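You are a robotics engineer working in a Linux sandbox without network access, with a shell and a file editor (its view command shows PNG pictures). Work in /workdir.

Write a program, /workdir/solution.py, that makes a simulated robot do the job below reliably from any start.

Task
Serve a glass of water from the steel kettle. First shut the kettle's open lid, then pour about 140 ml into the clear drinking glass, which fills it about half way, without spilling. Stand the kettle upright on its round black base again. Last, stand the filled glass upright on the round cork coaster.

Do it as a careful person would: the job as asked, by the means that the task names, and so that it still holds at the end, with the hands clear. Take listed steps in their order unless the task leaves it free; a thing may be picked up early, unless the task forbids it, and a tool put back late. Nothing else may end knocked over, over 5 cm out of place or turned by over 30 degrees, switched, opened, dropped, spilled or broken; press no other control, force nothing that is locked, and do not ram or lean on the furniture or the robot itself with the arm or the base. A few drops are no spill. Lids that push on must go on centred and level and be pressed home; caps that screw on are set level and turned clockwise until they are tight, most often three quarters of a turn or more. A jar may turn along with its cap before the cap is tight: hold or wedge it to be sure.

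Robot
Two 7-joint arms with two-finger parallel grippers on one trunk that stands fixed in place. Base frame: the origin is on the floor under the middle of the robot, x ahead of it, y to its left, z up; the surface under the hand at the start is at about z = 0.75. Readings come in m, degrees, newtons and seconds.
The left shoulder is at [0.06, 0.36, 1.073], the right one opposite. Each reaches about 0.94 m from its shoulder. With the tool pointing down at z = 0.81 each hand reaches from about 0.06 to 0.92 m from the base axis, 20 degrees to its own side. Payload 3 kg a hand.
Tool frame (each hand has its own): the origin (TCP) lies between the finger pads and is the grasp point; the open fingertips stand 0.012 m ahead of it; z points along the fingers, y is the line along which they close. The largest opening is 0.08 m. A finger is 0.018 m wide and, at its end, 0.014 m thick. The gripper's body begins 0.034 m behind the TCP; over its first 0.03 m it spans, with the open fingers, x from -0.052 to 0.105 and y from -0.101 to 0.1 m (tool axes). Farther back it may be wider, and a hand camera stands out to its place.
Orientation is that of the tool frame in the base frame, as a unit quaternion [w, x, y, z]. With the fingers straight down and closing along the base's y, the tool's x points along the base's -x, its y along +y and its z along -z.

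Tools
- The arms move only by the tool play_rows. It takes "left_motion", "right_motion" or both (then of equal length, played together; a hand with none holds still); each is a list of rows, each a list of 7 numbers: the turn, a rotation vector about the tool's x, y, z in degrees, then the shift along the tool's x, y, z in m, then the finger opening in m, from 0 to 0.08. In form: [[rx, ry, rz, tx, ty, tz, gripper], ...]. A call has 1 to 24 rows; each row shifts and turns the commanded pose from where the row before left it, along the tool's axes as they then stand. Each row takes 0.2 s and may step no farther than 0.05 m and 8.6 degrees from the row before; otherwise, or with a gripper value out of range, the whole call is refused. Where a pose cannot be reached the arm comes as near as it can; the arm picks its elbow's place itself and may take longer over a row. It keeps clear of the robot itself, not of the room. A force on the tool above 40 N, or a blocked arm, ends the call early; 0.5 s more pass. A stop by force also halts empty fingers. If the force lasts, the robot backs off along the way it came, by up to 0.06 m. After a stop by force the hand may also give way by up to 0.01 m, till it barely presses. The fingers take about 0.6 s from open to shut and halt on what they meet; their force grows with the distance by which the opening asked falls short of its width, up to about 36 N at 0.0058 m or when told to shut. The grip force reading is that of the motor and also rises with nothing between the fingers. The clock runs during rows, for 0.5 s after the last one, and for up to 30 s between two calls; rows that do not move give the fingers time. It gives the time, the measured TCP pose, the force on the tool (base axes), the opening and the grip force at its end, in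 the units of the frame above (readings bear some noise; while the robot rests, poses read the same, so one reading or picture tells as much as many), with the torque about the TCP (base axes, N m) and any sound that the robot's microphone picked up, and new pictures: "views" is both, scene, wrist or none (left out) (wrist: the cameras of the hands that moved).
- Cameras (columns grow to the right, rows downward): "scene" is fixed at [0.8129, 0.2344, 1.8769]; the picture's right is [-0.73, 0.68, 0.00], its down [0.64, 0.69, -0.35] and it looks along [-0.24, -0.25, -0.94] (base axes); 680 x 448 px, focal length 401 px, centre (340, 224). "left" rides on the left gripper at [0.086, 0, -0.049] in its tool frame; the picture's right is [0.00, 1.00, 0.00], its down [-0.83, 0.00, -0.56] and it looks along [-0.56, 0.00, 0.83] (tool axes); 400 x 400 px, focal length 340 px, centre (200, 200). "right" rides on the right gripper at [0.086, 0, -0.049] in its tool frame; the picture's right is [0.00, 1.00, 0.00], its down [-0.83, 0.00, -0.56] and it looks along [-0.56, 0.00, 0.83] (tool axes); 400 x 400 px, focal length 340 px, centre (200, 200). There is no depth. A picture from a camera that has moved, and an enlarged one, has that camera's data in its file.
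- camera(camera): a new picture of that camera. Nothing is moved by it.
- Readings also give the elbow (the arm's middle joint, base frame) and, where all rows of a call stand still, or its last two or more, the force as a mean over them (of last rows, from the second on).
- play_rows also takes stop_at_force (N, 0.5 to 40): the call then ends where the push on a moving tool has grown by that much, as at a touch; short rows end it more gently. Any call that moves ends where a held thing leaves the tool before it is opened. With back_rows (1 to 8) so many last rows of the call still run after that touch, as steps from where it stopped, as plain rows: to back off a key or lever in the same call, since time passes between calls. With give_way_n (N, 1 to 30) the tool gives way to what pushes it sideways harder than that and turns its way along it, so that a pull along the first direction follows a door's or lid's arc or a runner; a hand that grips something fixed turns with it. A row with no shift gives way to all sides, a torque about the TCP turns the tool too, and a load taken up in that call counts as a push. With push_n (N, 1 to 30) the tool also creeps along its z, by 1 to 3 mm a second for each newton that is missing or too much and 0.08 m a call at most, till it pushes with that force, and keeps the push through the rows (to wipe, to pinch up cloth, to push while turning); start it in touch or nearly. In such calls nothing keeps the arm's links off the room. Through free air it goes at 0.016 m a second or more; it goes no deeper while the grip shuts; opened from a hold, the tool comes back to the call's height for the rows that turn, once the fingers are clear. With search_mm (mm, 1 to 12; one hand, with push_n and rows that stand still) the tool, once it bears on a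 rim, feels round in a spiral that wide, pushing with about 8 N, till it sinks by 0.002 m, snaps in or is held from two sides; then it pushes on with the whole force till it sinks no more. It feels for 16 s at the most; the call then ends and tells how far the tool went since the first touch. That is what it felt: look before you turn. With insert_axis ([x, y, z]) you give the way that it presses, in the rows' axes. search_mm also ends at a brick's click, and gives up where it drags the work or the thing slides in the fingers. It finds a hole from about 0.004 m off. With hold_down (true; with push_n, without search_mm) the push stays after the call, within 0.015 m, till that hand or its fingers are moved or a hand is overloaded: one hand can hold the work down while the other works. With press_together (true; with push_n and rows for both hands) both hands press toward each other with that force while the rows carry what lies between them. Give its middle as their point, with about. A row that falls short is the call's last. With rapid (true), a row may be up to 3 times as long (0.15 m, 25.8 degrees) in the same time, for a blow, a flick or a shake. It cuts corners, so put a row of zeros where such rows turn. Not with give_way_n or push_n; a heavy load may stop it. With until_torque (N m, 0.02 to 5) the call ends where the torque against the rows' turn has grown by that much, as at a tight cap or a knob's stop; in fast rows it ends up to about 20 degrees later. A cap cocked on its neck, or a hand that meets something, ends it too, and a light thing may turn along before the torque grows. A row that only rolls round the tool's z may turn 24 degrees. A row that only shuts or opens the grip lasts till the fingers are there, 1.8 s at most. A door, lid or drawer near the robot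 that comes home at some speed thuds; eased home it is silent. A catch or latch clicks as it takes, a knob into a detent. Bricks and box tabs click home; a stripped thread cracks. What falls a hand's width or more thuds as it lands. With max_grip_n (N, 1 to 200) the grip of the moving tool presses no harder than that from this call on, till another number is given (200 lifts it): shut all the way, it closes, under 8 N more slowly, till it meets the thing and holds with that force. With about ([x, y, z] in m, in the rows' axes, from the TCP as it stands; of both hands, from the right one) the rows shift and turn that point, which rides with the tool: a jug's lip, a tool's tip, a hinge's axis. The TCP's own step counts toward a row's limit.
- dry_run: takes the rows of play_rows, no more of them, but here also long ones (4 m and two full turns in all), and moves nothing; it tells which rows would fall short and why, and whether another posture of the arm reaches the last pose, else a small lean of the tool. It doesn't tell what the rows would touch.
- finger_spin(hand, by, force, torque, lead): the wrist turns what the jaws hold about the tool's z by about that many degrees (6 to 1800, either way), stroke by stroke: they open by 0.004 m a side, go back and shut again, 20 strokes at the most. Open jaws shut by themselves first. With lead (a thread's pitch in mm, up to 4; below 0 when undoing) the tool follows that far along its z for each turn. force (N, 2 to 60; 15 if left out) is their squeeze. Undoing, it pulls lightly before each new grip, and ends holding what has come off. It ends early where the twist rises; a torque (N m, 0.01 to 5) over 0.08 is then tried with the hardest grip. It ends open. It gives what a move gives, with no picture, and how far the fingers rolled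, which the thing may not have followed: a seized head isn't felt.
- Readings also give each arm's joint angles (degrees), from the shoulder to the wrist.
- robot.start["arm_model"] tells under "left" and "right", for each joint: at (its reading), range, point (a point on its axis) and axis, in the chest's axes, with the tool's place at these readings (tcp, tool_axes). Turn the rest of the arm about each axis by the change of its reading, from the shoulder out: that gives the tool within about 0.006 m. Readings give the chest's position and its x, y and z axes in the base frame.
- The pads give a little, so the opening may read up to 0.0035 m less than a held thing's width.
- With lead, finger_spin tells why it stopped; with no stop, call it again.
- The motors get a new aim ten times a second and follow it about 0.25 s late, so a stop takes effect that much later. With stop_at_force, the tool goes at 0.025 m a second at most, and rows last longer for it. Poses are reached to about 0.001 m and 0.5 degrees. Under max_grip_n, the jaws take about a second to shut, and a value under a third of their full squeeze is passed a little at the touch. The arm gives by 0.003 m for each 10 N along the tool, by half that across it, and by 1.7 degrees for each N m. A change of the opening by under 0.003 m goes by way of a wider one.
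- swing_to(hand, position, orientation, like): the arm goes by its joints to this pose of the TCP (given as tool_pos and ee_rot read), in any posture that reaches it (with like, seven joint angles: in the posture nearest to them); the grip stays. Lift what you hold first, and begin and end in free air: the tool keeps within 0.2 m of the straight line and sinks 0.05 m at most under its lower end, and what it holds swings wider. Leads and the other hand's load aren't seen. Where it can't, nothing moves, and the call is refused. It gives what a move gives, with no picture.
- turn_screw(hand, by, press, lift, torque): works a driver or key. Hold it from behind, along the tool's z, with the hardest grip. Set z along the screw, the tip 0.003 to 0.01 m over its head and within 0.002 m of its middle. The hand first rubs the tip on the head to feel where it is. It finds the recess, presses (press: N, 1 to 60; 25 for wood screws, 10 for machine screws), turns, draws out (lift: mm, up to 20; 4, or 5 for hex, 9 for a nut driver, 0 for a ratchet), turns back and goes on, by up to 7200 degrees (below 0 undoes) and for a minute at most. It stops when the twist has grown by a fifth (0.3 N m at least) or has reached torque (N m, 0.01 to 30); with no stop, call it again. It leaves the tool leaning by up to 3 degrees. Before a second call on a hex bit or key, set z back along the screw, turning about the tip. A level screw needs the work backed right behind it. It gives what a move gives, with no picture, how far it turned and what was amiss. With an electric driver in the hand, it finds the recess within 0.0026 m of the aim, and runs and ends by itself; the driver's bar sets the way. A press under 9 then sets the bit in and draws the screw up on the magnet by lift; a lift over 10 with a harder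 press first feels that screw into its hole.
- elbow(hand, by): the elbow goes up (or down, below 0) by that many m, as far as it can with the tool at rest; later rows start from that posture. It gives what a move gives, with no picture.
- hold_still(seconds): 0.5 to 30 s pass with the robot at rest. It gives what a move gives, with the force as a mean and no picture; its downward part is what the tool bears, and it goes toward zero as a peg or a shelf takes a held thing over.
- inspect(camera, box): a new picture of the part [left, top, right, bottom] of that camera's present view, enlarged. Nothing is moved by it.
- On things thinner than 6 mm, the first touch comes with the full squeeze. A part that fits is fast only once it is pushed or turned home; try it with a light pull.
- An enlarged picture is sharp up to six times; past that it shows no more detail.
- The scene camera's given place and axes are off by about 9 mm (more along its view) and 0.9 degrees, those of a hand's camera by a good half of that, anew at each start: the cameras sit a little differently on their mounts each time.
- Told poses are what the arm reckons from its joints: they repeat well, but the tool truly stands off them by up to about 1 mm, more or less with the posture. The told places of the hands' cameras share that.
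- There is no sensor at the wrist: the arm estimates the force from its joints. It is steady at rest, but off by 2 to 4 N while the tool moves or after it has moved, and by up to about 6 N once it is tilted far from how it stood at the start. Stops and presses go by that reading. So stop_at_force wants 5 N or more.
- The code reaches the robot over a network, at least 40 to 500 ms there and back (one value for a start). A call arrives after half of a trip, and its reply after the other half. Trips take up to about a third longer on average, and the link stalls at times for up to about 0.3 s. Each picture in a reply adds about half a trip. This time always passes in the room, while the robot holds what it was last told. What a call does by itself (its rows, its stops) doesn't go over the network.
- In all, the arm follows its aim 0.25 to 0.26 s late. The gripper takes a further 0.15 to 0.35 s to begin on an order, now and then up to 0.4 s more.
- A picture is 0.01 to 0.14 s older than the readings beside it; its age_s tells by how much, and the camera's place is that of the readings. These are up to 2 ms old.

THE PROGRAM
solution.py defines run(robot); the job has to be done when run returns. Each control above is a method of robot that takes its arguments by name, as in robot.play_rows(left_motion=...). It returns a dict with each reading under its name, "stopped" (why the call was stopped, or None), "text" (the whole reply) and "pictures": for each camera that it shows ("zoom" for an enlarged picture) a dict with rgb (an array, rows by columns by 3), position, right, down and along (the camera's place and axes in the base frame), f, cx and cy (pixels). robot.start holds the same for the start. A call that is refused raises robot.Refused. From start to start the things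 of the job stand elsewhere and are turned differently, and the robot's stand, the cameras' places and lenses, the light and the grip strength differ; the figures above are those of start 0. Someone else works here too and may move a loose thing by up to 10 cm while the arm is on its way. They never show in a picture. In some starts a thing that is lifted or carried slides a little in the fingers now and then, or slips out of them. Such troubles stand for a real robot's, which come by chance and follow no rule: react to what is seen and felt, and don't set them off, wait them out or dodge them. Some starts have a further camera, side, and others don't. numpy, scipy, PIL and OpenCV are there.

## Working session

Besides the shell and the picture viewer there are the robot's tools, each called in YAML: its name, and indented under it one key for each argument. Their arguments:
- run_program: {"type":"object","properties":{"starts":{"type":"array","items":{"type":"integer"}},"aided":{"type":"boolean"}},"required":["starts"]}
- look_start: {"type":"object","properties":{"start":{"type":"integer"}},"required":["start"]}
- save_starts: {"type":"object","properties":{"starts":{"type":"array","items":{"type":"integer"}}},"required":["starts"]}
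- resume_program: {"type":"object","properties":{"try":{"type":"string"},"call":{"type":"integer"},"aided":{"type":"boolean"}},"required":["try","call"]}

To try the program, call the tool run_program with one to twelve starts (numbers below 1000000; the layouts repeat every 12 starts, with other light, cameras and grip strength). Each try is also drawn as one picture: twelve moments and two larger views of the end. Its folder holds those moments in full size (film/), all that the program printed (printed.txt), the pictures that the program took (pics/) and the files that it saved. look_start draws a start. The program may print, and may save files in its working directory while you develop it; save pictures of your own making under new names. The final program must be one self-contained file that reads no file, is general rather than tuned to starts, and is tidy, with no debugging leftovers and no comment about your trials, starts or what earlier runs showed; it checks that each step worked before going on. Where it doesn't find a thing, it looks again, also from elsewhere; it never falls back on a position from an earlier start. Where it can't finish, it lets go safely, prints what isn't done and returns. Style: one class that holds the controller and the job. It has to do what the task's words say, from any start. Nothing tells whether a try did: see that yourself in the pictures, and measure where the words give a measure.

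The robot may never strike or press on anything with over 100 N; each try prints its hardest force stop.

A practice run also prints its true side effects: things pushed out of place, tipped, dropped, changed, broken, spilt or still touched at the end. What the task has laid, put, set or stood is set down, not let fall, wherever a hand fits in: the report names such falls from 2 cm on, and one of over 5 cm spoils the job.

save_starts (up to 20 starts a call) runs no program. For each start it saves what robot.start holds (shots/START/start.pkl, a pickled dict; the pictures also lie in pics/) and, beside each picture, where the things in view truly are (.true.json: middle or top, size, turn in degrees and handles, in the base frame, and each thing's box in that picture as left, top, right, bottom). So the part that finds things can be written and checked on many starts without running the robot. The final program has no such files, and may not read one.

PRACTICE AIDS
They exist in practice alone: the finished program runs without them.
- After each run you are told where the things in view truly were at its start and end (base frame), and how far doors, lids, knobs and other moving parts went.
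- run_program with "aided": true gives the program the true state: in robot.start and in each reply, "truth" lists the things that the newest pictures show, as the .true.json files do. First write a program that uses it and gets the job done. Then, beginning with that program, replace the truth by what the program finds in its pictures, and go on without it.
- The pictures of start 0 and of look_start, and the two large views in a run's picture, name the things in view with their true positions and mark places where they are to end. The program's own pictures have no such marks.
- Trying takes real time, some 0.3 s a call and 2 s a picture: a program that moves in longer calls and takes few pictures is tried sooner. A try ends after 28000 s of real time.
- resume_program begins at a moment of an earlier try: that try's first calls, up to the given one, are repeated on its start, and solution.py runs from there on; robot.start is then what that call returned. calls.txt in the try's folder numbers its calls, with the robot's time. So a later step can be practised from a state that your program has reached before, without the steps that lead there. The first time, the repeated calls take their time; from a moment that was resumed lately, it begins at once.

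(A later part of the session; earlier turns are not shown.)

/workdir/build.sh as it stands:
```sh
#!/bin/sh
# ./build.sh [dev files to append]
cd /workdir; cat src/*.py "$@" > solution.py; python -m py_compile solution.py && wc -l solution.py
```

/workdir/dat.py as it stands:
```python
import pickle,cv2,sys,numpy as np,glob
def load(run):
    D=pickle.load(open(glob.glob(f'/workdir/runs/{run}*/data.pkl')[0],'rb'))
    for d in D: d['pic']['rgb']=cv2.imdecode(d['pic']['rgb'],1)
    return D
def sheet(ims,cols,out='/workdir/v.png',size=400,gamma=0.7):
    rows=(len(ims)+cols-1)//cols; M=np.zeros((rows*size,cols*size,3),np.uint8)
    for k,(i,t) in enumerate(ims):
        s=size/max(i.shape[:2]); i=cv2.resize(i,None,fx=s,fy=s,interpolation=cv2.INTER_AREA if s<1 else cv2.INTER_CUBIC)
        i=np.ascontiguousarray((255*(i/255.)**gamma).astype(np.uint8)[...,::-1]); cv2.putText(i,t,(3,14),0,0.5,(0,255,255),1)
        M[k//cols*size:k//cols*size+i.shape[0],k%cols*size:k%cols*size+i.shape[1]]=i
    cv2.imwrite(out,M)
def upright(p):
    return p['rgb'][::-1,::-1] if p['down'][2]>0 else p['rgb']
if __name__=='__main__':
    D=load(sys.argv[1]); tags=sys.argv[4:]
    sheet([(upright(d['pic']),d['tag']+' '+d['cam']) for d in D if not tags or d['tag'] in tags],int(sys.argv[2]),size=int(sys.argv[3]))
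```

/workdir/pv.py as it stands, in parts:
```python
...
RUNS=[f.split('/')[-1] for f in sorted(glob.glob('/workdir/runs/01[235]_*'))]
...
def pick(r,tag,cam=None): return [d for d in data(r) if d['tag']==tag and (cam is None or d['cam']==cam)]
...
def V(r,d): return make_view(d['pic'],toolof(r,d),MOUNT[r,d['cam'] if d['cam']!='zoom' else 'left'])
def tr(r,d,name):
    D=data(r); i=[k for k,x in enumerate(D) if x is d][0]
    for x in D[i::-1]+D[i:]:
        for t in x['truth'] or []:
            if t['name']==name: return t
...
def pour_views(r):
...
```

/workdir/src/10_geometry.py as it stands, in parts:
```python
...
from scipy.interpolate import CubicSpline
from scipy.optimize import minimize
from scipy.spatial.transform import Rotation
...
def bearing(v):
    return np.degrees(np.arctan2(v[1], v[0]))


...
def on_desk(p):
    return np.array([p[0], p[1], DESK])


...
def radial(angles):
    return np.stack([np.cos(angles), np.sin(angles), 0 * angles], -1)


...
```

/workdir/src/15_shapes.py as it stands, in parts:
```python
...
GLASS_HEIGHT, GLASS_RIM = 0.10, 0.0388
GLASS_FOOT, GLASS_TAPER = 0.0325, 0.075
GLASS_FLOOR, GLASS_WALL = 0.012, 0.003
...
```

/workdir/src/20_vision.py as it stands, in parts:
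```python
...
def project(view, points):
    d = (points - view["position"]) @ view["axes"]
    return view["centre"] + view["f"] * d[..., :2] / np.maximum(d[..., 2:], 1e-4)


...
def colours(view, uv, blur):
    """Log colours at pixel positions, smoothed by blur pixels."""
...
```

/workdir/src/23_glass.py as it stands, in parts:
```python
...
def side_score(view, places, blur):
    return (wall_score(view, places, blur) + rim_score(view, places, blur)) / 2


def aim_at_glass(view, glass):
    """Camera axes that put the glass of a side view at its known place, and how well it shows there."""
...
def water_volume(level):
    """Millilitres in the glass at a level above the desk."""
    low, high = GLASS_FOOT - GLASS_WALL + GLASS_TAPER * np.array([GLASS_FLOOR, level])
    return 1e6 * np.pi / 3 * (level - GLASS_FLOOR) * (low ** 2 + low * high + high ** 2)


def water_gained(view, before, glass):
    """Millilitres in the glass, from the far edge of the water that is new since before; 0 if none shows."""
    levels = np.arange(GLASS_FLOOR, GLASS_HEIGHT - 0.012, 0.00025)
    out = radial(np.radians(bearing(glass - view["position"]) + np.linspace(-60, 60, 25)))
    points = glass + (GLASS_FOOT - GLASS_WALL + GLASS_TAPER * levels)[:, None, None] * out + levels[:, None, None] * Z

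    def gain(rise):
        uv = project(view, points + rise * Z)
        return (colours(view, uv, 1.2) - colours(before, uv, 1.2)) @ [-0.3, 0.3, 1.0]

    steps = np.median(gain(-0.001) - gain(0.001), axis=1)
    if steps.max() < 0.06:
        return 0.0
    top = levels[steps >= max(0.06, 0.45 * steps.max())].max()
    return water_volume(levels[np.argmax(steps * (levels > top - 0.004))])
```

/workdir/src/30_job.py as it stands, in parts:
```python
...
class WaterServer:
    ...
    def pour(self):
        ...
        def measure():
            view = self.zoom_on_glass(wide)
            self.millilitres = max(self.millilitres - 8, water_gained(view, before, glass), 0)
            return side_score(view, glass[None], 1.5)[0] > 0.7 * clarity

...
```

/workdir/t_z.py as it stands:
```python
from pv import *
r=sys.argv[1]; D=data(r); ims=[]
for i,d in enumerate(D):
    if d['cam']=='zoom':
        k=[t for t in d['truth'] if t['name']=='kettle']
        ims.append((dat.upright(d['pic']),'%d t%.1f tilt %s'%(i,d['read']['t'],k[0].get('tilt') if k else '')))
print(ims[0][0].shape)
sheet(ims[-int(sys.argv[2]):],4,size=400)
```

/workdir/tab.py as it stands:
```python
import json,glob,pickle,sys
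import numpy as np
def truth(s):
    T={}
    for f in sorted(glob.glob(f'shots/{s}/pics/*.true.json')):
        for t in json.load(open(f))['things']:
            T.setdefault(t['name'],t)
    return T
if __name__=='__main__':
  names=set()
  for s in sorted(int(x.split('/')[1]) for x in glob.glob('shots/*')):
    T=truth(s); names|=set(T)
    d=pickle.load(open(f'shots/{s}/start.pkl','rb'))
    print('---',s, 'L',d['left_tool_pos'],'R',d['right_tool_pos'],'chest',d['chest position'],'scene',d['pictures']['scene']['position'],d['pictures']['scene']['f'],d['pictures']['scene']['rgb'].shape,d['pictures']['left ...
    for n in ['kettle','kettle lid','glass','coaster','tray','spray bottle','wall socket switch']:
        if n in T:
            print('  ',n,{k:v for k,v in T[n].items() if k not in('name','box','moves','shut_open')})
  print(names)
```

View /workdir/v.png

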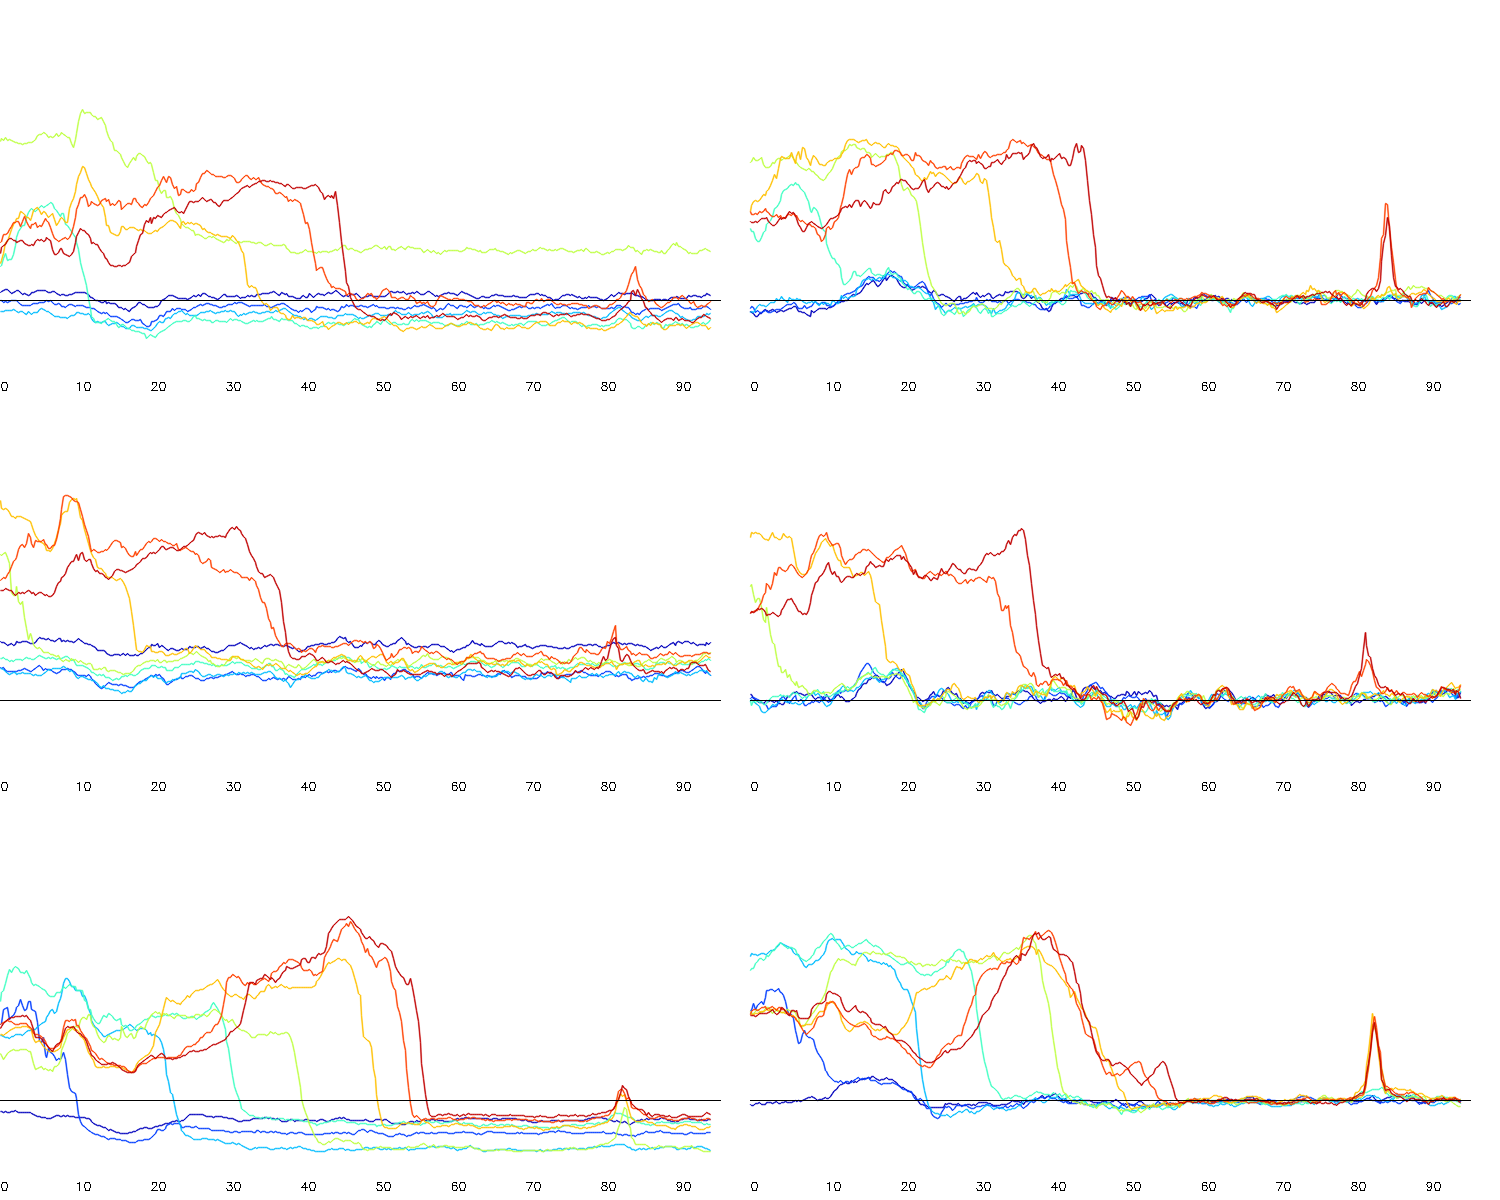

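```bash
cd /workdir; python - <<'EOF'
p='src/23_glass.py'; s=open(p).read()
i=s.index('def water_gained')
s=s[:i]+'''def water_in(view, empty, glass):
    """Millilitres in the glass, from how high its far wall shows lighter and bluer than when it was empty."""
    levels = np.arange(0.0, GLASS_HEIGHT - 0.003, 0.00025)
    out = radial(np.radians(bearing(glass - view["position"]) + np.linspace(-55, 55, 31)))
    uv = project(view, glass + (GLASS_FOOT - GLASS_WALL + GLASS_TAPER * levels)[:, None, None] * out
                 + levels[:, None, None] * Z)
    gain = np.median((colours(view, uv, 1.2) - colours(empty, uv, 1.2)) @ [-0.8, 0.3, 1.5], axis=1)
    gain = median_filter(gain - np.median(gain[levels > 0.08]), 33, mode="nearest")
    if gain.max() < 0.13:
        return 0.0
    return max(0.0, water_volume(levels[gain > max(0.1, 0.35 * gain.max())].max()))


'''
open(p,'w').write(s)
p='src/10_geometry.py'; s=open(p).read()
s=s.replace("from scipy.optimize","from scipy.ndimage import median_filter\nfrom scipy.optimize")
open(p,'w').write(s)
EOF
sed -i 's/water_gained/water_in/g' src/30_job.py dev/trace.py mock.py
cat > t_z4.py <<'EOF'
from pv import *
for r in sys.argv[1:]:
    glass,wide,Zs=pour_views(r)
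    print(r,[round(water_in(v,Zs[0][1],glass)) for i,v in Zs],[round(float(side_score(v,glass[None],1.5)[0]),2) for i,v in Zs])
EOF
python t_z4.py 017_start9 017_start1 017_start4; cat t_w1.py
```

```text
017_start9 [0, 0, 0, 0, 0, 0, 0, 0, 33, 63, 93, 107] [0.56, 0.56, 0.56, 0.56, 0.58, 0.57, 0.58, 0.58, 0.58, 0.62, 0.58, 0.6]
017_start1 [0, 0, 0, 0, 0, 0, 0, 0, 15, 71, 80] [0.51, 0.51, 0.52, 0.5, 0.55, 0.56, 0.54, 0.54, 0.53, 0.51, 0.53]
017_start4 [0, 0, 0, 0, 0, 0, 0, 0, 33, 57, 88, 120, 135, 142] [0.45, 0.45, 0.46, 0.45, 0.46, 0.46, 0.46, 0.47, 0.47, 0.47, 0.47, 0.47, 0.47, 0.48]
from pv import *
from t_g1 import T,both
def aimed(v,g):
    "turn the view so the glass is where it's known to be"
    def turned(a): return dict(v,axes=v['axes']@Rotation.from_rotvec([a[0],a[1],0]).as_matrix())
    tr_=grid(span(0.024,0.003),span(0.024,0.003)); a=max(tr_,key=lambda a:both(turned(a),g[None],1.8)[0])
    a,q=climb(lambda a:both(turned(a),g[None],1.0)[0],a,[0.001,0.001]); return turned(a)['axes'],a,q
ims=[]
for r in RUNS[:4]:
    d0=pick(r,'p67_z')[0]; g=T(r,d0); v0=V(r,d0); t0=time.time(); ax,a,q=aimed(v0,g); print(r,np.degrees(a),q,time.time()-t0); v0['axes']=ax
    for t in('p60_z','p69_z','p71_z','p73_z','p75_z','p77_z','p78.5_z','p80_z','p_end_z'):
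        d=pick(r,t)[0]; v=V(r,d); v['axes']=ax
        L,s,fill=water_profile(v,v0,g); i=np.argmax(s); s2=s[abs(L-L[i])>0.004].max()
        print('  ',t,'level %.4f ml %.0f step %.3f second %.3f fill %.3f  glassq %.2f'%(L[i],water_volume(L[i]),s[i],s2,fill[i],both(v,g[None],1.5)[0]))
        if t in('p73_z','p75_z','p78.5_z','p_end_z'): ims.append((draw(d,v,np.vstack([g+ring(GLASS_FOOT-GLASS_WALL+GLASS_TAPER*L[i],L[i],24)[0],g+ring(GLASS_RIM,0.1,24)[0]])),t))
sheet(ims,4,size=400)
```

```bash
cd /workdir; cat > t_z5.py <<'EOF'
from pv import *
for r in RUNS[:4]:
    d0=pick(r,'p60_z')[0]; g=on_desk(tr(r,d0,'glass')['centre']); v0=V(r,d0); ax,q=aim_at_glass(v0,g); v0['axes']=ax
    print(r,[round(water_in(dict(V(r,pick(r,t)[0]),axes=ax),v0,g)) for t in('p67_z','p69_z','p71_z','p73_z','p75_z','p77_z','p78.5_z','p80_z','p_end_z')])
EOF
python t_z5.py; cat mock.py
```

```text
012_start11 [0, 0, 0, 0, 25, 51, 87, 119, 119]
013_start1 [0, 0, 0, 0, 24, 49, 86, 112, 113]
013_start2 [0, 0, 0, 0, 35, 66, 99, 140, 140]
013_start3 [0, 0, 0, 0, 27, 55, 95, 124, 123]
"""Kinematic stand-in with truthful finders: checks the controller's logic only."""
import pickle,sys,glob,numpy as np,os
G={}
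for f in sorted(glob.glob('/workdir/src/*.py')): exec(compile(open(f).read(),f,'exec'),G)
globals().update(G)
from tab import truth
class Refused(Exception): pass
class Fake:
    Refused=Refused
    def __init__(s,n,events=()):
        s.start=pickle.load(open(f'/workdir/shots/{n}/start.pkl','rb')); T=truth(n); s.events=dict(events)
        xy=lambda t:on_desk(t.get('centre',t.get('top')))
        s.glass,s.coaster=xy(T['glass']),xy(T['coaster']); s.base=xy(T['kettle'])+[0.0015,0.0272,0]; s.k=(s.base.copy(),turn(Z,87)); s.lid=80; s.ml=0
        s.P={h:(np.array(s.start[h+'_tool_pos']),matrix_of(s.start[h+'_ee_rot'])) for h in REST}; s.w={h:0.08 for h in REST}
        s.A={h:arm_model(s.start,h) for h in REST}; s.q={h:s.A[h]['at'] for h in REST}; s.gh=None; s.kh=None; s.t=0; s.tk=0; s.calls=0; s.pics=0; s.ext=-1; s.log=[]
    def fire(s,e):
        if e in s.events: s.events.pop(e)(s); s.log.append('event '+e); return True
    def reply(s,stopped=None,text=''):
        o={'t':s.t,'stopped':stopped,'text':text}; s.calls+=1
        for h in REST:
            o[h+'_tool_pos']=s.P[h][0].tolist(); o[h+'_ee_rot']=np.roll(Rotation.from_matrix(s.P[h][1]).as_quat(),1).tolist(); o[h+'_grip_width']=s.w[h]; o[h+'_joint angles']=list(s.q[h])
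            o[h+'_force']=[0,0,-10 if h=='right' and s.kh and s.k[0][2]>DESK+0.003 else 0]; o[h+'_ft_torque']=[0,0,0]
        return o
    def play_rows(s,left_motion=None,right_motion=None,stop_at_force=None,**kw):
        h='left' if left_motion else 'right'; rows=left_motion or right_motion; assert len(rows)<=24; text=''; s.t+=0.8; s.tk+=0.8*bool(s.kh)
        for r in rows:
            assert np.linalg.norm(r[:3])<=8.6 and np.linalg.norm(r[3:6])<=0.05 and 0<=r[6]<=0.08
            p,R=s.P[h]; p,R=p+R@r[3:6],R@Rotation.from_rotvec(r[:3],degrees=True).as_matrix(); s.t+=0.2; s.tk+=0.2*bool(s.kh)
            q=inverse(s.A[h],(p,R),s.q[h])
            if q is None: s.log.append(f'unreachable {h} {p.round(3)}'); continue
            s.q[h]=q; s.P[h]=p,R; s.w[h]=r[6]
            if h=='left': s.ext=max(s.ext,leftmost(s.A[h],q)-s.base[1]-0.515)
            if np.linalg.norm(p-s.glass-0.05*Z)<0.16: s.fire('near glass')
            if s.gh==h and np.linalg.norm(p-s.coaster)<0.14: s.fire('near coaster')
            if h=='left' and np.linalg.norm(p-s.k[0]-0.25*Z)<0.04 and s.lid: s.lid=0; text='heard: click'
            if np.linalg.norm(p-s.glass-0.071*Z)<0.008 and r[6]<0.07 and not s.gh: s.gh=h; s.go=s.glass-p
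            if s.gh==h:
                if r[6]>0.07: s.gh=None; s.glass[2]=DESK+0.006*(apart(s.glass,s.coaster)<0.05)
                else:
                    s.w[h]=0.075; d=apart(s.glass,p+s.go); s.glass=p+s.go
                    if d>0.01 and s.fire('carry full' if s.ml else 'carry'): s.gh=None; s.glass[2]=DESK; s.w[h]=0; return s.reply('dropped')
            if h=='right':
                if not s.kh and r[6]>0.05 and np.linalg.norm(p-s.k[0]-s.k[1]@HOLD)<0.008 and not s.fire('miss handle'): s.kh=(R.T@(s.k[0]-p),R.T@s.k[1])
                if s.kh and r[6]<0.03: s.kh=None; s.k=(on_desk(s.k[0]),s.k[1])
                if s.kh:
                    s.k=(p+R@s.kh[0],R@s.kh[1]); tilt=np.degrees(np.arccos(min(1,s.k[1][2,2])))
                    if tilt>10: s.fire('tilting')
                    if s.ml>40: s.fire('pouring')
                    s.ml=max(s.ml,s.ml+0.3*(17*(tilt-71.5)-s.ml))
                    if stop_at_force and s.k[0][2]<DESK-0.001: return s.reply('force')
        return s.reply(None,text)
    def swing_to(s,hand,position,orientation,like):
        if hand=='left': s.ext=max([s.ext]+[leftmost(s.A[hand],q)-s.base[1]-0.515 for q in np.linspace(s.q[hand],like,12)])
        s.t+=1+abs(np.array(like)-s.q[hand]).max()/40
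        s.P[hand]=np.array(position),matrix_of(orientation); s.q[hand]=np.array(like); return s.reply()
    def camera(s,camera):
        p,R=s.P[camera]; s.pics+=1; s.t+=0.5; s.tk+=0.5*bool(s.kh)
        return {'pictures':{camera:dict(rgb=np.zeros((400,400,3),np.uint8),position=p+R@CAMERA,right=R@Y,down=R@[-.83,0,-.56],along=R@[-.56,0,.83],f=340,cx=200,cy=200)}}
    def inspect(s,camera,box): return {'pictures':{'zoom':s.camera(camera)['pictures'][camera]}}
def go(n,events=(),verbose=False):
    r=Fake(n,events)
    def vis(v,p): return in_picture(v,project(v,p),25)
    def fr(v,score,near,half,step):
        p,h={'rim_score':(r.glass,0.09),'cork_score':(r.coaster,0),'base_score':(r.base,0)}[score.__name__]
        ok=vis(v,p+h*Z) or (score.__name__=='rim_score' and vis(v,p+0.04*Z) and np.linalg.norm(v['position']-p)<0.24)
        return (np.array([*p[:2],near[2]]),0.7) if ok and (abs(p-near)[:2]<half).all() else (near,0.1)
    G.update(find_round=fr,find_kettle=lambda v,near,half,hs:(on_desk(r.k[0]),bearing(r.k[1][:,0]),0.65),refine_kettle=lambda *a:(on_desk(r.k[0]),bearing(r.k[1][:,0]),0.5),
        refine_held=lambda *a:(*r.k,0.4),finger_fit=lambda *a:((np.zeros(3),np.eye(3)),0.4),find_side_wall=lambda v:r.base[1]+0.515,lid_angle=lambda *a:r.lid,
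        water_in=lambda *a:r.ml,aim_at_glass=lambda v,g:(v['axes'],0.6 if apart(g,r.glass)<0.01 else 0.3),side_score=lambda v,g,b:np.array([0.6 if apart(g[0],r.glass)<0.01 else 0.2]))
    G['run'](r)
    print('   start',n,'t %.0f kettle t %.0f calls %d pics %d'%(r.t,r.tk,r.calls,r.pics),'ml %.0f glass off %.3f kettle off %.3f wall margin %.3f'%(r.ml,apart(r.glass,r.coaster),apart(r.k[0],r.base),-r.ext),r.log[:5])
def shift(name,d): return lambda s:setattr(s,name,getattr(s,name)+[*d,0])
if __name__=='__main__':
    for n in range(12): go(n)
    print('--- events')
    none=lambda s:None
    for n,e in((0,{'near glass':shift('glass',(0.03,0.08))}),(7,{'near coaster':shift('coaster',(0.05,-0.08))}),(3,{'near coaster':shift('coaster',(-0.03,0.09))}),(4,{'carry':none,'carry full':none}),(5,{'tilting':shift('glass',(-0.05,0.03))}),(6,{'pouring':shift('glass',(-0.05,-0.03))}),(2,{'miss handle':none})): go(n,e)
```

```bash
cd /workdir; ./build.sh dev/trace.py
```

```text
1112 solution.py
```

run_program:
  starts: [0,2,3,5,6,7,8,10,11,13]
  aided: true

```text
start 0: the program ran to its end; ended at 96 s after 57 calls; force stops 0; side effects: none; picture: runs/018_start0/film.png
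truly, at the start (base frame, m): kettle lid middle [0.832, 0.051, 0.996], turned to 79.9 degrees (shut 0.0, open 80.0); kettle middle [0.832, 0.058, 0.858], turned -93.0 degrees; glass middle [0.755, 0.38, 0.8], turned 98.0 degrees; coaster top [0.35, -0.117, 0.756], turned 128.0 degrees; wall socket switch middle [0.419, 0.591, 1.076], turned to 0.0 degrees (shut 0.0, open 14.0); kettle switch middle [0.828, -0.016, 0.947], turned to 0.0 degrees (shut 0.0, open 14.0); spray bottle middle [0.665, -0.186, 0.853], turned -165.0 degrees; coiled cord middle [0.773, 0.541, 1.014]; red cloth middle [0.682, -0.081, 0.761], its own corners [[0.625, -0.136, 0.756], [0.609, -0.124, 0.757], [0.744, -0.121, 0.759], [0.758, -0.114, 0.756]], 43% lying open; tray middle [0.71, -0.117, 0.759], turned -93.0 degrees
truly, at the end (base frame, m): kettle lid middle [0.834, 0.085, 0.942], turned to -0.0 degrees (shut 0.0, open 80.0); kettle middle [0.832, 0.058, 0.858], turned -93.0 degrees; glass middle [0.645, 0.242, 0.8], turned 98.0 degrees; coaster top [0.35, -0.117, 0.756], turned 128.0 degrees; wall socket switch middle [0.419, 0.591, 1.076], turned to 0.0 degrees (shut 0.0, open 14.0)
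truly, parts that move: kettle lid turns from 0 (shut) to 80 (open) degrees: 79.9 at the start, -0 to 79.9 on the way, -0 at the end; wall socket switch turns from 0 (shut) to 14 (open) degrees: 0 at the start, 0 to 0 on the way, 0 at the end; kettle switch turns from 0 (shut) to 14 (open) degrees: 0 at the start, 0 to 0 on the way, 0 at the end; spray trigger turns from 0 (shut) to 20 (open) degrees: -0 at the start, -0 to -0 on the way, -0 at the end; kettle socket switch turns from 0 (shut) to 14 (open) degrees: 14 at the start, 14 to 14 on the way, 14 at the end
Stopped: the right hand did not get to [0.661 0.141 0.9  ] (out of reach)
Not done: pour the water, stand the kettle on its base, stand the glass on the coaster.
t 95.9 real 146

start 2: the program ran to its end; ended at 178 s after 118 calls; force stops 0; side effects: none; picture: runs/018_start2/film.png
truly, at the start (base frame, m): kettle lid middle [0.832, 0.051, 0.996], turned to 79.9 degrees (shut 0.0, open 80.0); kettle middle [0.832, 0.058, 0.858], turned -93.0 degrees; glass middle [0.577, 0.441, 0.8], turned 5.0 degrees; coaster top [0.519, 0.217, 0.756], turned -155.0 degrees; spray trigger middle [0.686, -0.18, 0.917], turned to -0.0 degrees (shut 0.0, open 20.0); kettle switch middle [0.828, -0.016, 0.947], turned to 0.0 degrees (shut 0.0, open 14.0); hair dryer switch middle [0.801, 0.514, 1.128], slid to -0.0 (shut 0.0, open 0.012); hair dryer lead middle [0.773, 0.592, 1.217]; hair dryer middle [0.81, 0.524, 1.168], turned -89.0 degrees; spray bottle middle [0.665, -0.186, 0.853], turned -165.0 degrees; coiled cord middle [0.773, 0.541, 1.014]; red cloth middle [0.682, -0.081, 0.761], its own corners [[0.625, -0.136, 0.756], [0.609, -0.124, 0.757], [0.744, -0.121, 0.759], [0.758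, -0.114, 0.756]], 43% lying open; tray middle [0.71, -0.117, 0.759], turned -93.0 degrees; hair dryer plug middle [0.906, 0.586, 1.182], turned -3.0 degrees
truly, at the end (base frame, m): kettle lid middle [0.833, 0.088, 0.942], turned to -0.0 degrees (shut 0.0, open 80.0); kettle middle [0.833, 0.06, 0.858], turned -92.0 degrees; glass middle [0.519, 0.213, 0.806], turned 5.0 degrees; wall socket switch middle [0.419, 0.591, 1.076], turned to 0.0 degrees (shut 0.0, open 14.0)
truly, parts that move: kettle lid turns from 0 (shut) to 80 (open) degrees: 79.9 at the start, -0 to 79.9 on the way, -0 at the end; spray trigger turns from 0 (shut) to 20 (open) degrees: -0 at the start, -0 to -0 on the way, -0 at the end; kettle switch turns from 0 (shut) to 14 (open) degrees: 0 at the start, 0 to 0 on the way, 0 at the end; hair dryer switch slides from 0 (shut) to 12 (open) mm: -0 at the start, -0 to -0 on the way, -0 at the end; kettle socket switch turns from 0 (shut) to 14 (open) degrees: 14 at the start, 14 to 14 on the way, 14 at the end; left desk drawer slides from 0 (shut) to 350 (open) mm: 0 at the start, 0 to 0 on the way, 0 at the end; wall socket switch turns from 0 (shut) to 14 (open) degrees: 0 at the start, 0 to 0 on the way, 0 at the end
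Served about 132 ml.
t 178.0 real 549

start 3: the program ran to its end; ended at 54 s after 36 calls; force stops 0; side effects: none; picture: runs/018_start3/film.png
truly, at the start (base frame, m): kettle lid middle [0.782, 0.001, 0.996], turned to 79.9 degrees (shut 0.0, open 80.0); kettle middle [0.782, 0.008, 0.858], turned -93.0 degrees; glass middle [0.503, 0.398, 0.8], turned 148.0 degrees; coaster top [0.367, 0.161, 0.756], turned 43.0 degrees; wall socket switch middle [0.369, 0.541, 1.076], turned to 0.0 degrees (shut 0.0, open 14.0); spray trigger middle [0.636, -0.23, 0.917], turned to -0.0 degrees (shut 0.0, open 20.0); kettle switch middle [0.778, -0.066, 0.947], turned to 0.0 degrees (shut 0.0, open 14.0); hair dryer lead middle [0.723, 0.542, 1.217]; hair dryer middle [0.76, 0.474, 1.168], turned -89.0 degrees; coiled cord middle [0.723, 0.491, 1.014]; spray bottle middle [0.615, -0.236, 0.853], turned -165.0 degrees; red cloth middle [0.632, -0.131, 0.761], its own corners [[0.575, -0.186, 0.756], [0.559, -0.174, 0.757], [0.694, -0.171, 0.759], [0.708, -0.164, 0.756]], 43% lying open; tray middle [0.66, -0.167, 0.759], turned -93.0 degrees; kettle base middle [0.784, 0.035, 0.762], turned -93.0 degrees
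truly, at the end (base frame, m): kettle lid middle [0.784, 0.035, 0.942], turned to -0.0 degrees (shut 0.0, open 80.0); kettle middle [0.782, 0.008, 0.858], turned -93.0 degrees; glass middle [0.513, 0.479, 0.8], turned 156.0 degrees; coaster top [0.367, 0.161, 0.756], turned 43.0 degrees; wall socket switch middle [0.369, 0.541, 1.076], turned to 0.0 degrees (shut 0.0, open 14.0); hair dryer lead middle [0.723, 0.542, 1.217]; hair dryer middle [0.76, 0.474, 1.168], turned -89.0 degrees
truly, parts that move: kettle lid turns from 0 (shut) to 80 (open) degrees: 79.9 at the start, -0 to 79.9 on the way, -0 at the end; wall socket switch turns from 0 (shut) to 14 (open) degrees: 0 at the start, 0 to 0 on the way, 0 at the end; spray trigger turns from 0 (shut) to 20 (open) degrees: -0 at the start, -0 to -0 on the way, -0 at the end; kettle switch turns from 0 (shut) to 14 (open) degrees: 0 at the start, 0 to 0 on the way, 0 at the end; kettle socket switch turns from 0 (shut) to 14 (open) degrees: 14 at the start, 14 to 14 on the way, 14 at the end; left desk drawer slides from 0 (shut) to 350 (open) mm: 0 at the start, 0 to 0 on the way, 0 at the end
Stopped: the glass is out of reach
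Not done: pour the water, stand the kettle on its base, stand the glass on the coaster.
t 53.9 real 86

start 5: the program ran to its end; ended at 169 s after 132 calls; force stops 0; side effects: none; picture: runs/018_start5/film.png
truly, at the start (base frame, m): kettle lid middle [0.882, 0.001, 0.996], turned to 79.9 degrees (shut 0.0, open 80.0); kettle middle [0.882, 0.008, 0.858], turned -93.0 degrees; glass middle [0.496, 0.009, 0.8], turned 168.0 degrees; coaster top [0.462, -0.205, 0.756], turned 145.0 degrees; spray trigger middle [0.736, -0.23, 0.917], turned to -0.0 degrees (shut 0.0, open 20.0); spray bottle middle [0.715, -0.236, 0.853], turned -165.0 degrees; coaster middle [0.462, -0.205, 0.753], turned 145.0 degrees
truly, at the end (base frame, m): kettle lid middle [0.884, 0.036, 0.942], turned to -0.0 degrees (shut 0.0, open 80.0); kettle middle [0.883, 0.009, 0.858], turned -91.0 degrees; glass middle [0.464, -0.204, 0.806], turned 167.0 degrees; coaster top [0.462, -0.205, 0.756], turned 145.0 degrees
truly, parts that move: kettle lid turns from 0 (shut) to 80 (open) degrees: 79.9 at the start, -0 to 79.9 on the way, -0 at the end; spray trigger turns from 0 (shut) to 20 (open) degrees: -0 at the start, -0 to -0 on the way, -0 at the end; kettle switch turns from 0 (shut) to 14 (open) degrees: 0 at the start, 0 to 0 on the way, 0 at the end; kettle socket switch turns from 0 (shut) to 14 (open) degrees: 14 at the start, 14 to 14 on the way, 14 at the end; left desk drawer slides from 0 (shut) to 350 (open) mm: 0 at the start, 0 to 0 on the way, 0 at the end; middle desk drawer slides from 0 (shut) to 350 (open) mm: 0 at the start, 0 to 0 on the way, 0 at the end
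Served about 147 ml.
t 168.7 real 550

start 6: the program ran to its end; ended at 162 s after 129 calls; force stops 0; side effects: none; picture: runs/018_start6/film.png
truly, at the start (base frame, m): kettle lid middle [0.882, 0.001, 0.996], turned to 79.9 degrees (shut 0.0, open 80.0); kettle middle [0.882, 0.008, 0.858], turned -93.0 degrees; glass middle [0.432, 0.281, 0.8], turned -147.0 degrees; coaster top [0.39, -0.136, 0.756], turned -9.0 degrees; wall socket switch middle [0.469, 0.541, 1.076], turned to 0.0 degrees (shut 0.0, open 14.0); hair dryer switch middle [0.851, 0.463, 1.128], slid to -0.0 (shut 0.0, open 0.012); coiled cord middle [0.823, 0.491, 1.014]; hair dryer middle [0.86, 0.474, 1.168], turned -89.0 degrees; spray trigger middle [0.736, -0.23, 0.917], turned to -0.0 degrees (shut 0.0, open 20.0); coaster middle [0.39, -0.136, 0.753], turned -9.0 degrees; spray bottle middle [0.715, -0.236, 0.853], turned -165.0 degrees
truly, at the end (base frame, m): kettle lid middle [0.881, 0.036, 0.942], turned to -0.0 degrees (shut 0.0, open 80.0); kettle middle [0.882, 0.009, 0.858], turned -88.0 degrees; glass middle [0.391, -0.137, 0.806], turned -148.0 degrees; coaster top [0.39, -0.136, 0.756], turned -9.0 degrees; wall socket switch middle [0.469, 0.541, 1.076], turned to 0.0 degrees (shut 0.0, open 14.0)
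truly, parts that move: kettle lid turns from 0 (shut) to 80 (open) degrees: 79.9 at the start, -0 to 79.9 on the way, -0 at the end; wall socket switch turns from 0 (shut) to 14 (open) degrees: 0 at the start, 0 to 0 on the way, 0 at the end; hair dryer switch slides from 0 (shut) to 12 (open) mm: -0 at the start, -0 to -0 on the way, -0 at the end; spray trigger turns from 0 (shut) to 20 (open) degrees: -0 at the start, -0 to -0 on the way, -0 at the end; kettle switch turns from 0 (shut) to 14 (open) degrees: 0 at the start, 0 to 0 on the way, 0 at the end; kettle socket switch turns from 0 (shut) to 14 (open) degrees: 14 at the start, 14 to 14 on the way, 14 at the end; left desk drawer slides from 0 (shut) to 350 (open) mm: 0 at the start, 0 to 0 on the way, 0 at the end; middle desk drawer slides from 0 (shut) to 350 (open) mm: 0 at the start, 0 to 0 on the way, 0 at the end
Served about 139 ml.
t 161.6 real 529

start 7: the program ran to its end; ended at 190 s after 125 calls; force stops 0; side effects: none; picture: runs/018_start7/film.png
truly, at the start (base frame, m): kettle lid middle [0.832, 0.001, 0.996], turned to 79.9 degrees (shut 0.0, open 80.0); kettle middle [0.832, 0.008, 0.858], turned -93.0 degrees; glass middle [0.464, 0.186, 0.8], turned 104.0 degrees; coaster top [0.432, -0.272, 0.756], turned -36.0 degrees; spray trigger middle [0.686, -0.23, 0.917], turned to -0.0 degrees (shut 0.0, open 20.0); hair dryer middle [0.81, 0.474, 1.168], turned -89.0 degrees; spray bottle middle [0.665, -0.236, 0.853], turned -165.0 degrees; coiled cord middle [0.773, 0.491, 1.014]; coaster middle [0.432, -0.272, 0.753], turned -36.0 degrees; kettle switch middle [0.828, -0.066, 0.947], turned to 0.0 degrees (shut 0.0, open 14.0)
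truly, at the end (base frame, m): kettle lid middle [0.834, 0.039, 0.942], turned to -0.0 degrees (shut 0.0, open 80.0); kettle middle [0.833, 0.012, 0.858], turned -92.0 degrees; glass middle [0.433, -0.27, 0.806], turned 104.0 degrees; coaster top [0.432, -0.272, 0.756], turned -36.0 degrees
truly, parts that move: kettle lid turns from 0 (shut) to 80 (open) degrees: 79.9 at the start, -0 to 79.9 on the way, -0 at the end; spray trigger turns from 0 (shut) to 20 (open) degrees: -0 at the start, -0 to -0 on the way, -0 at the end; kettle switch turns from 0 (shut) to 14 (open) degrees: 0 at the start, 0 to 0 on the way, 0 at the end; kettle socket switch turns from 0 (shut) to 14 (open) degrees: 14 at the start, 14 to 14 on the way, 14 at the end; left desk drawer slides from 0 (shut) to 350 (open) mm: 0 at the start, 0 to 0 on the way, 0 at the end
Served about 139 ml.
t 189.4 real 613

start 8: the program ran to its end; ended at 196 s after 150 calls; force stops 0; side effects: coaster was pushed out of place; picture: runs/018_start8/film.png
truly, at the start (base frame, m): kettle lid middle [0.832, 0.001, 0.996], turned to 79.9 degrees (shut 0.0, open 80.0); kettle middle [0.832, 0.008, 0.858], turned -93.0 degrees; glass middle [0.755, 0.3, 0.8], turned 35.0 degrees; coaster top [0.464, -0.107, 0.756], turned 115.0 degrees; spray trigger middle [0.686, -0.23, 0.917], turned to -0.0 degrees (shut 0.0, open 20.0); kettle switch middle [0.828, -0.066, 0.947], turned to 0.0 degrees (shut 0.0, open 14.0); hair dryer middle [0.81, 0.474, 1.168], turned -89.0 degrees; hair dryer lead middle [0.773, 0.542, 1.217]; spray bottle middle [0.665, -0.236, 0.853], turned -165.0 degrees; coiled cord middle [0.773, 0.491, 1.014]
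truly, at the end (base frame, m): kettle lid middle [0.832, 0.036, 0.942], turned to -0.0 degrees (shut 0.0, open 80.0); kettle middle [0.833, 0.009, 0.858], turned -89.0 degrees; glass middle [0.342, -0.349, 0.806], turned 33.0 degrees
truly, parts that move: kettle lid turns from 0 (shut) to 80 (open) degrees: 79.9 at the start, -0 to 79.9 on the way, -0 at the end; spray trigger turns from 0 (shut) to 20 (open) degrees: -0 at the start, -0 to -0 on the way, -0 at the end; kettle switch turns from 0 (shut) to 14 (open) degrees: 0 at the start, 0 to 0 on the way, 0 at the end; kettle socket switch turns from 0 (shut) to 14 (open) degrees: 14 at the start, 14 to 14 on the way, 14 at the end; left desk drawer slides from 0 (shut) to 350 (open) mm: 0 at the start, 0 to 0 on the way, 0 at the end; middle desk drawer slides from 0 (shut) to 350 (open) mm: 0 at the start, 0 to 0 on the way, 0 at the end
Served about 133 ml.
t 196.1 real 610

start 10: the program ran to its end; ended at 166 s after 121 calls; force stops 0; side effects: none; picture: runs/018_start10/film.png
truly, at the start (base frame, m): kettle lid middle [0.832, 0.001, 0.996], turned to 79.9 degrees (shut 0.0, open 80.0); kettle middle [0.832, 0.008, 0.858], turned -93.0 degrees; glass middle [0.499, 0.256, 0.8], turned -149.0 degrees; coaster top [0.515, 0.104, 0.756], turned -66.0 degrees; hair dryer middle [0.81, 0.474, 1.168], turned -89.0 degrees; coiled cord middle [0.773, 0.491, 1.014]; spray trigger middle [0.686, -0.23, 0.917], turned to -0.0 degrees (shut 0.0, open 20.0); kettle switch middle [0.828, -0.066, 0.947], turned to 0.0 degrees (shut 0.0, open 14.0); spray bottle middle [0.665, -0.236, 0.853], turned -165.0 degrees
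truly, at the end (base frame, m): kettle lid middle [0.833, 0.037, 0.942], turned to -0.0 degrees (shut 0.0, open 80.0); kettle middle [0.834, 0.009, 0.858], turned -88.0 degrees; glass middle [0.514, 0.103, 0.806], turned -149.0 degrees
truly, parts that move: kettle lid turns from 0 (shut) to 80 (open) degrees: 79.9 at the start, -0 to 79.9 on the way, -0 at the end; spray trigger turns from 0 (shut) to 20 (open) degrees: -0 at the start, -0 to -0 on the way, -0 at the end; kettle switch turns from 0 (shut) to 14 (open) degrees: 0 at the start, 0 to 0 on the way, 0 at the end; kettle socket switch turns from 0 (shut) to 14 (open) degrees: 14 at the start, 14 to 14 on the way, 14 at the end; left desk drawer slides from 0 (shut) to 350 (open) mm: 0 at the start, 0 to 0 on the way, 0 at the end
Served about 133 ml.
t 166.4 real 549

start 11: the program ran to its end; ended at 149 s after 121 calls; force stops 0; side effects: none; picture: runs/018_start11/film.png
truly, at the start (base frame, m): kettle lid middle [0.832, 0.001, 0.996], turned to 79.9 degrees (shut 0.0, open 80.0); kettle middle [0.832, 0.008, 0.858], turned -93.0 degrees; glass middle [0.639, 0.432, 0.8], turned -120.0 degrees; coaster top [0.39, 0.104, 0.756], turned 172.0 degrees; wall socket switch middle [0.419, 0.541, 1.076], turned to 0.0 degrees (shut 0.0, open 14.0); spray trigger middle [0.686, -0.23, 0.917], turned to -0.0 degrees (shut 0.0, open 20.0); hair dryer lead middle [0.773, 0.542, 1.217]; hair dryer middle [0.81, 0.474, 1.168], turned -89.0 degrees; coiled cord middle [0.773, 0.491, 1.014]; kettle switch middle [0.828, -0.066, 0.947], turned to 0.0 degrees (shut 0.0, open 14.0)
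truly, at the end (base frame, m): kettle lid middle [0.834, 0.035, 0.942], turned to -0.0 degrees (shut 0.0, open 80.0); kettle middle [0.834, 0.008, 0.858], turned -90.0 degrees; glass middle [0.391, 0.101, 0.806], turned -120.0 degrees; coaster top [0.39, 0.104, 0.756], turned 172.0 degrees; wall socket switch middle [0.419, 0.541, 1.076], turned to 0.0 degrees (shut 0.0, open 14.0)
truly, parts that move: kettle lid turns from 0 (shut) to 80 (open) degrees: 79.9 at the start, -0 to 79.9 on the way, -0 at the end; wall socket switch turns from 0 (shut) to 14 (open) degrees: 0 at the start, 0 to 0 on the way, 0 at the end; spray trigger turns from 0 (shut) to 20 (open) degrees: -0 at the start, -0 to -0 on the way, -0 at the end; kettle switch turns from 0 (shut) to 14 (open) degrees: 0 at the start, 0 to 0 on the way, 0 at the end; kettle socket switch turns from 0 (shut) to 14 (open) degrees: 14 at the start, 14 to 14 on the way, 14 at the end; left desk drawer slides from 0 (shut) to 350 (open) mm: 0 at the start, 0 to 0 on the way, 0 at the end
Served about 131 ml.
t 148.9 real 514

start 13: the program ran to its end; ended at 187 s after 130 calls; force stops 0; side effects: none; picture: runs/018_start13/film.png
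truly, at the start (base frame, m): kettle lid middle [0.882, 0.001, 0.996], turned to 79.9 degrees (shut 0.0, open 80.0); kettle middle [0.882, 0.008, 0.858], turned -93.0 degrees; glass middle [0.576, -0.026, 0.8], turned 12.0 degrees; coaster top [0.399, 0.196, 0.756], turned -74.0 degrees; wall socket switch middle [0.469, 0.541, 1.076], turned to 0.0 degrees (shut 0.0, open 14.0); spray trigger middle [0.736, -0.23, 0.917], turned to -0.0 degrees (shut 0.0, open 20.0); spray bottle middle [0.715, -0.236, 0.853], turned -165.0 degrees; coaster middle [0.399, 0.196, 0.753], turned -74.0 degrees; coiled cord middle [0.823, 0.491, 1.014]; kettle switch middle [0.878, -0.066, 0.947], turned to 0.0 degrees (shut 0.0, open 14.0); hair dryer middle [0.86, 0.474, 1.168], turned -89.0 degrees
truly, at the end (base frame, m): kettle lid middle [0.88, 0.038, 0.942], turned to -0.0 degrees (shut 0.0, open 80.0); kettle middle [0.881, 0.01, 0.858], turned -90.0 degrees; glass middle [0.397, 0.196, 0.806], turned 13.0 degrees; coaster top [0.399, 0.196, 0.756], turned -74.0 degrees; wall socket switch middle [0.469, 0.541, 1.076], turned to 0.0 degrees (shut 0.0, open 14.0)
truly, parts that move: kettle lid turns from 0 (shut) to 80 (open) degrees: 79.9 at the start, -0 to 79.9 on the way, -0 at the end; wall socket switch turns from 0 (shut) to 14 (open) degrees: 0 at the start, 0 to 0 on the way, 0 at the end; spray trigger turns from 0 (shut) to 20 (open) degrees: -0 at the start, -0 to -0 on the way, -0 at the end; kettle switch turns from 0 (shut) to 14 (open) degrees: 0 at the start, 0 to 0 on the way, 0 at the end; kettle socket switch turns from 0 (shut) to 14 (open) degrees: 14 at the start, 14 to 14 on the way, 14 at the end; left desk drawer slides from 0 (shut) to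 350 (open) mm: 0 at the start, 0 to 0 on the way, 0 at the end; middle desk drawer slides from 0 (shut) to 350 (open) mm: 0 at the start, 0 to 0 on the way, 0 at the end
Served about 143 ml.
t 186.6 real 573
```

```bash
cd /workdir; sed -n '18,200p' runs/018_start0/trace.txt | cut -c1-170 | grep -E "find_|refine|pic|Stop|STOP|face_" | tail -32; echo; sed -n '30,200p' runs/018_start3/trace.txt | cut -c1-170
```

```text
  20.2 #16 pic5 left shut_lid/scan_for_kettle 
  20.2       find_kettle  ([0.8358 0.0809 0.75  ] 87.659 0.617)
  23.3 #18 pic6 left shut_lid/look_at_lid 
  23.3       find_kettle  ([0.8352 0.0828 0.75  ] 87.523 0.612)
  36.5 #25 pic7 left shut_lid/look_at_lid 
  36.5       find_kettle  ([0.835  0.0831 0.75  ] 87.414 0.630)
  39.7 #27 pic8 left scan 
  39.7       find_round rim_score ([0.7567 0.3782 0.75  ] 0.796)
  39.7       find_round cork_score ([ 0.9845 -0.0366  0.75  ] 0.318)
  43.2 #29 pic9 left scan 
  43.2       find_round rim_score ([0.7368 0.0374 0.75  ] 0.313)
  43.2       find_round cork_score ([ 0.3525 -0.1228  0.75  ] 0.645)
  46.2 #31 pic10 left bring_glass/hover 
  46.2       find_round rim_score ([0.756  0.3787 0.75  ] 0.926)
  48.6 #33 pic11 left bring_glass/hover 
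  48.6       find_round rim_score ([0.7547 0.3793 0.75  ] 0.820)
  50.3 #35 pic12 left bring_glass/hover 
  50.3       find_round rim_score ([0.7553 0.3794 0.75  ] 0.700)
  69.4 #46 pic13 left bring_glass  TRUE glass ((0.645, 0.242, 0.8), 0, None)
  69.4       find_round rim_score ([0.6455 0.2416 0.75  ] 0.888)
  76.5 #50 play_ r take_kettle/face_handle/grip [0.3998, -0.5002, 1.1999] F [-0.1, 0.2, 0.8] w 0.0799 
  80.0 #51 swing r take_kettle/face_handle/swing [0.6713, 0.0271, 1.08] F [-0.2, -2.6, 0.7] w 0.0799 
  80.0 #52 pic14 right take_kettle/face_handle 
  80.0       find_kettle  ([0.8337 0.0835 0.75  ] 51.506 0.351)
  83.0 #53 play_ r take_kettle/face_handle [0.6618, 0.1272, 0.9192] F [-0.9, -3.7, 0.0] w 0.0799 

  38.6 #24 swing l shut_lid/look_at_lid/swing [0.6162, 0.0455, 1.1182] F [0.4, -0.5, 0.2] w 0.08 
  38.6 #25 pic7 left shut_lid/look_at_lid 
  38.6       find_kettle  ([0.7821 0.0352 0.75  ] 86.482 0.632)
  38.6       lid_angle  0
  41.7 #26 swing l scan/swing [0.3799, 0.2999, 1.2498] F [0.1, 0.8, -0.4] w 0.08 
  41.7 #27 pic8 left scan 
  41.7       find_round rim_score ([0.5018 0.3975 0.75  ] 0.796)
  41.7       find_round cork_score ([0.365  0.1607 0.75  ] 0.644)
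  45.6 #28 swing l bring_glass/hover/swing [0.5022, 0.3176, 1.0097] F [-1.0, 0.3, 0.3] w 0.08 
  45.6 #29 pic9 left bring_glass/hover  TRUE coaster ((0.367, 0.161, 0.753), 0, None)
  45.6       find_round rim_score ([0.5045 0.3974 0.75  ] 0.550)
  47.4 #30 play_ l bring_glass/hover [0.5044, 0.3525, 0.9306] F [-1.2, 0.5, -0.3] w 0.08 
  47.4 #31 pic10 left bring_glass/hover 
  47.4       find_round rim_score ([0.5037 0.3962 0.75  ] 0.660)
  49.0 #32 play_ l bring_glass/hover [0.503, 0.3514, 0.8751] F [0.0, 0.1, 0.9] w 0.08 
  49.0 #33 pic11 left bring_glass/hover  TRUE glass ((0.513, 0.479, 0.8), 0, None)
  49.0       find_round rim_score ([0.4886 0.3404 0.75  ] 0.187)
  50.9 #34 play_ l bring_glass/hover/rise [0.5032, 0.3517, 0.9701] F [-1.0, 0.2, -1.0] w 0.08 
  53.9 #35 swing l bring_glass/hover/scan/swing [0.3798, 0.2992, 1.2501] F [0.2, -0.8, -0.8] w 0.08 
  53.9 #36 pic12 left bring_glass/hover/scan 
  53.9       find_round rim_score ([0.5127 0.4775 0.75  ] 0.743)
```

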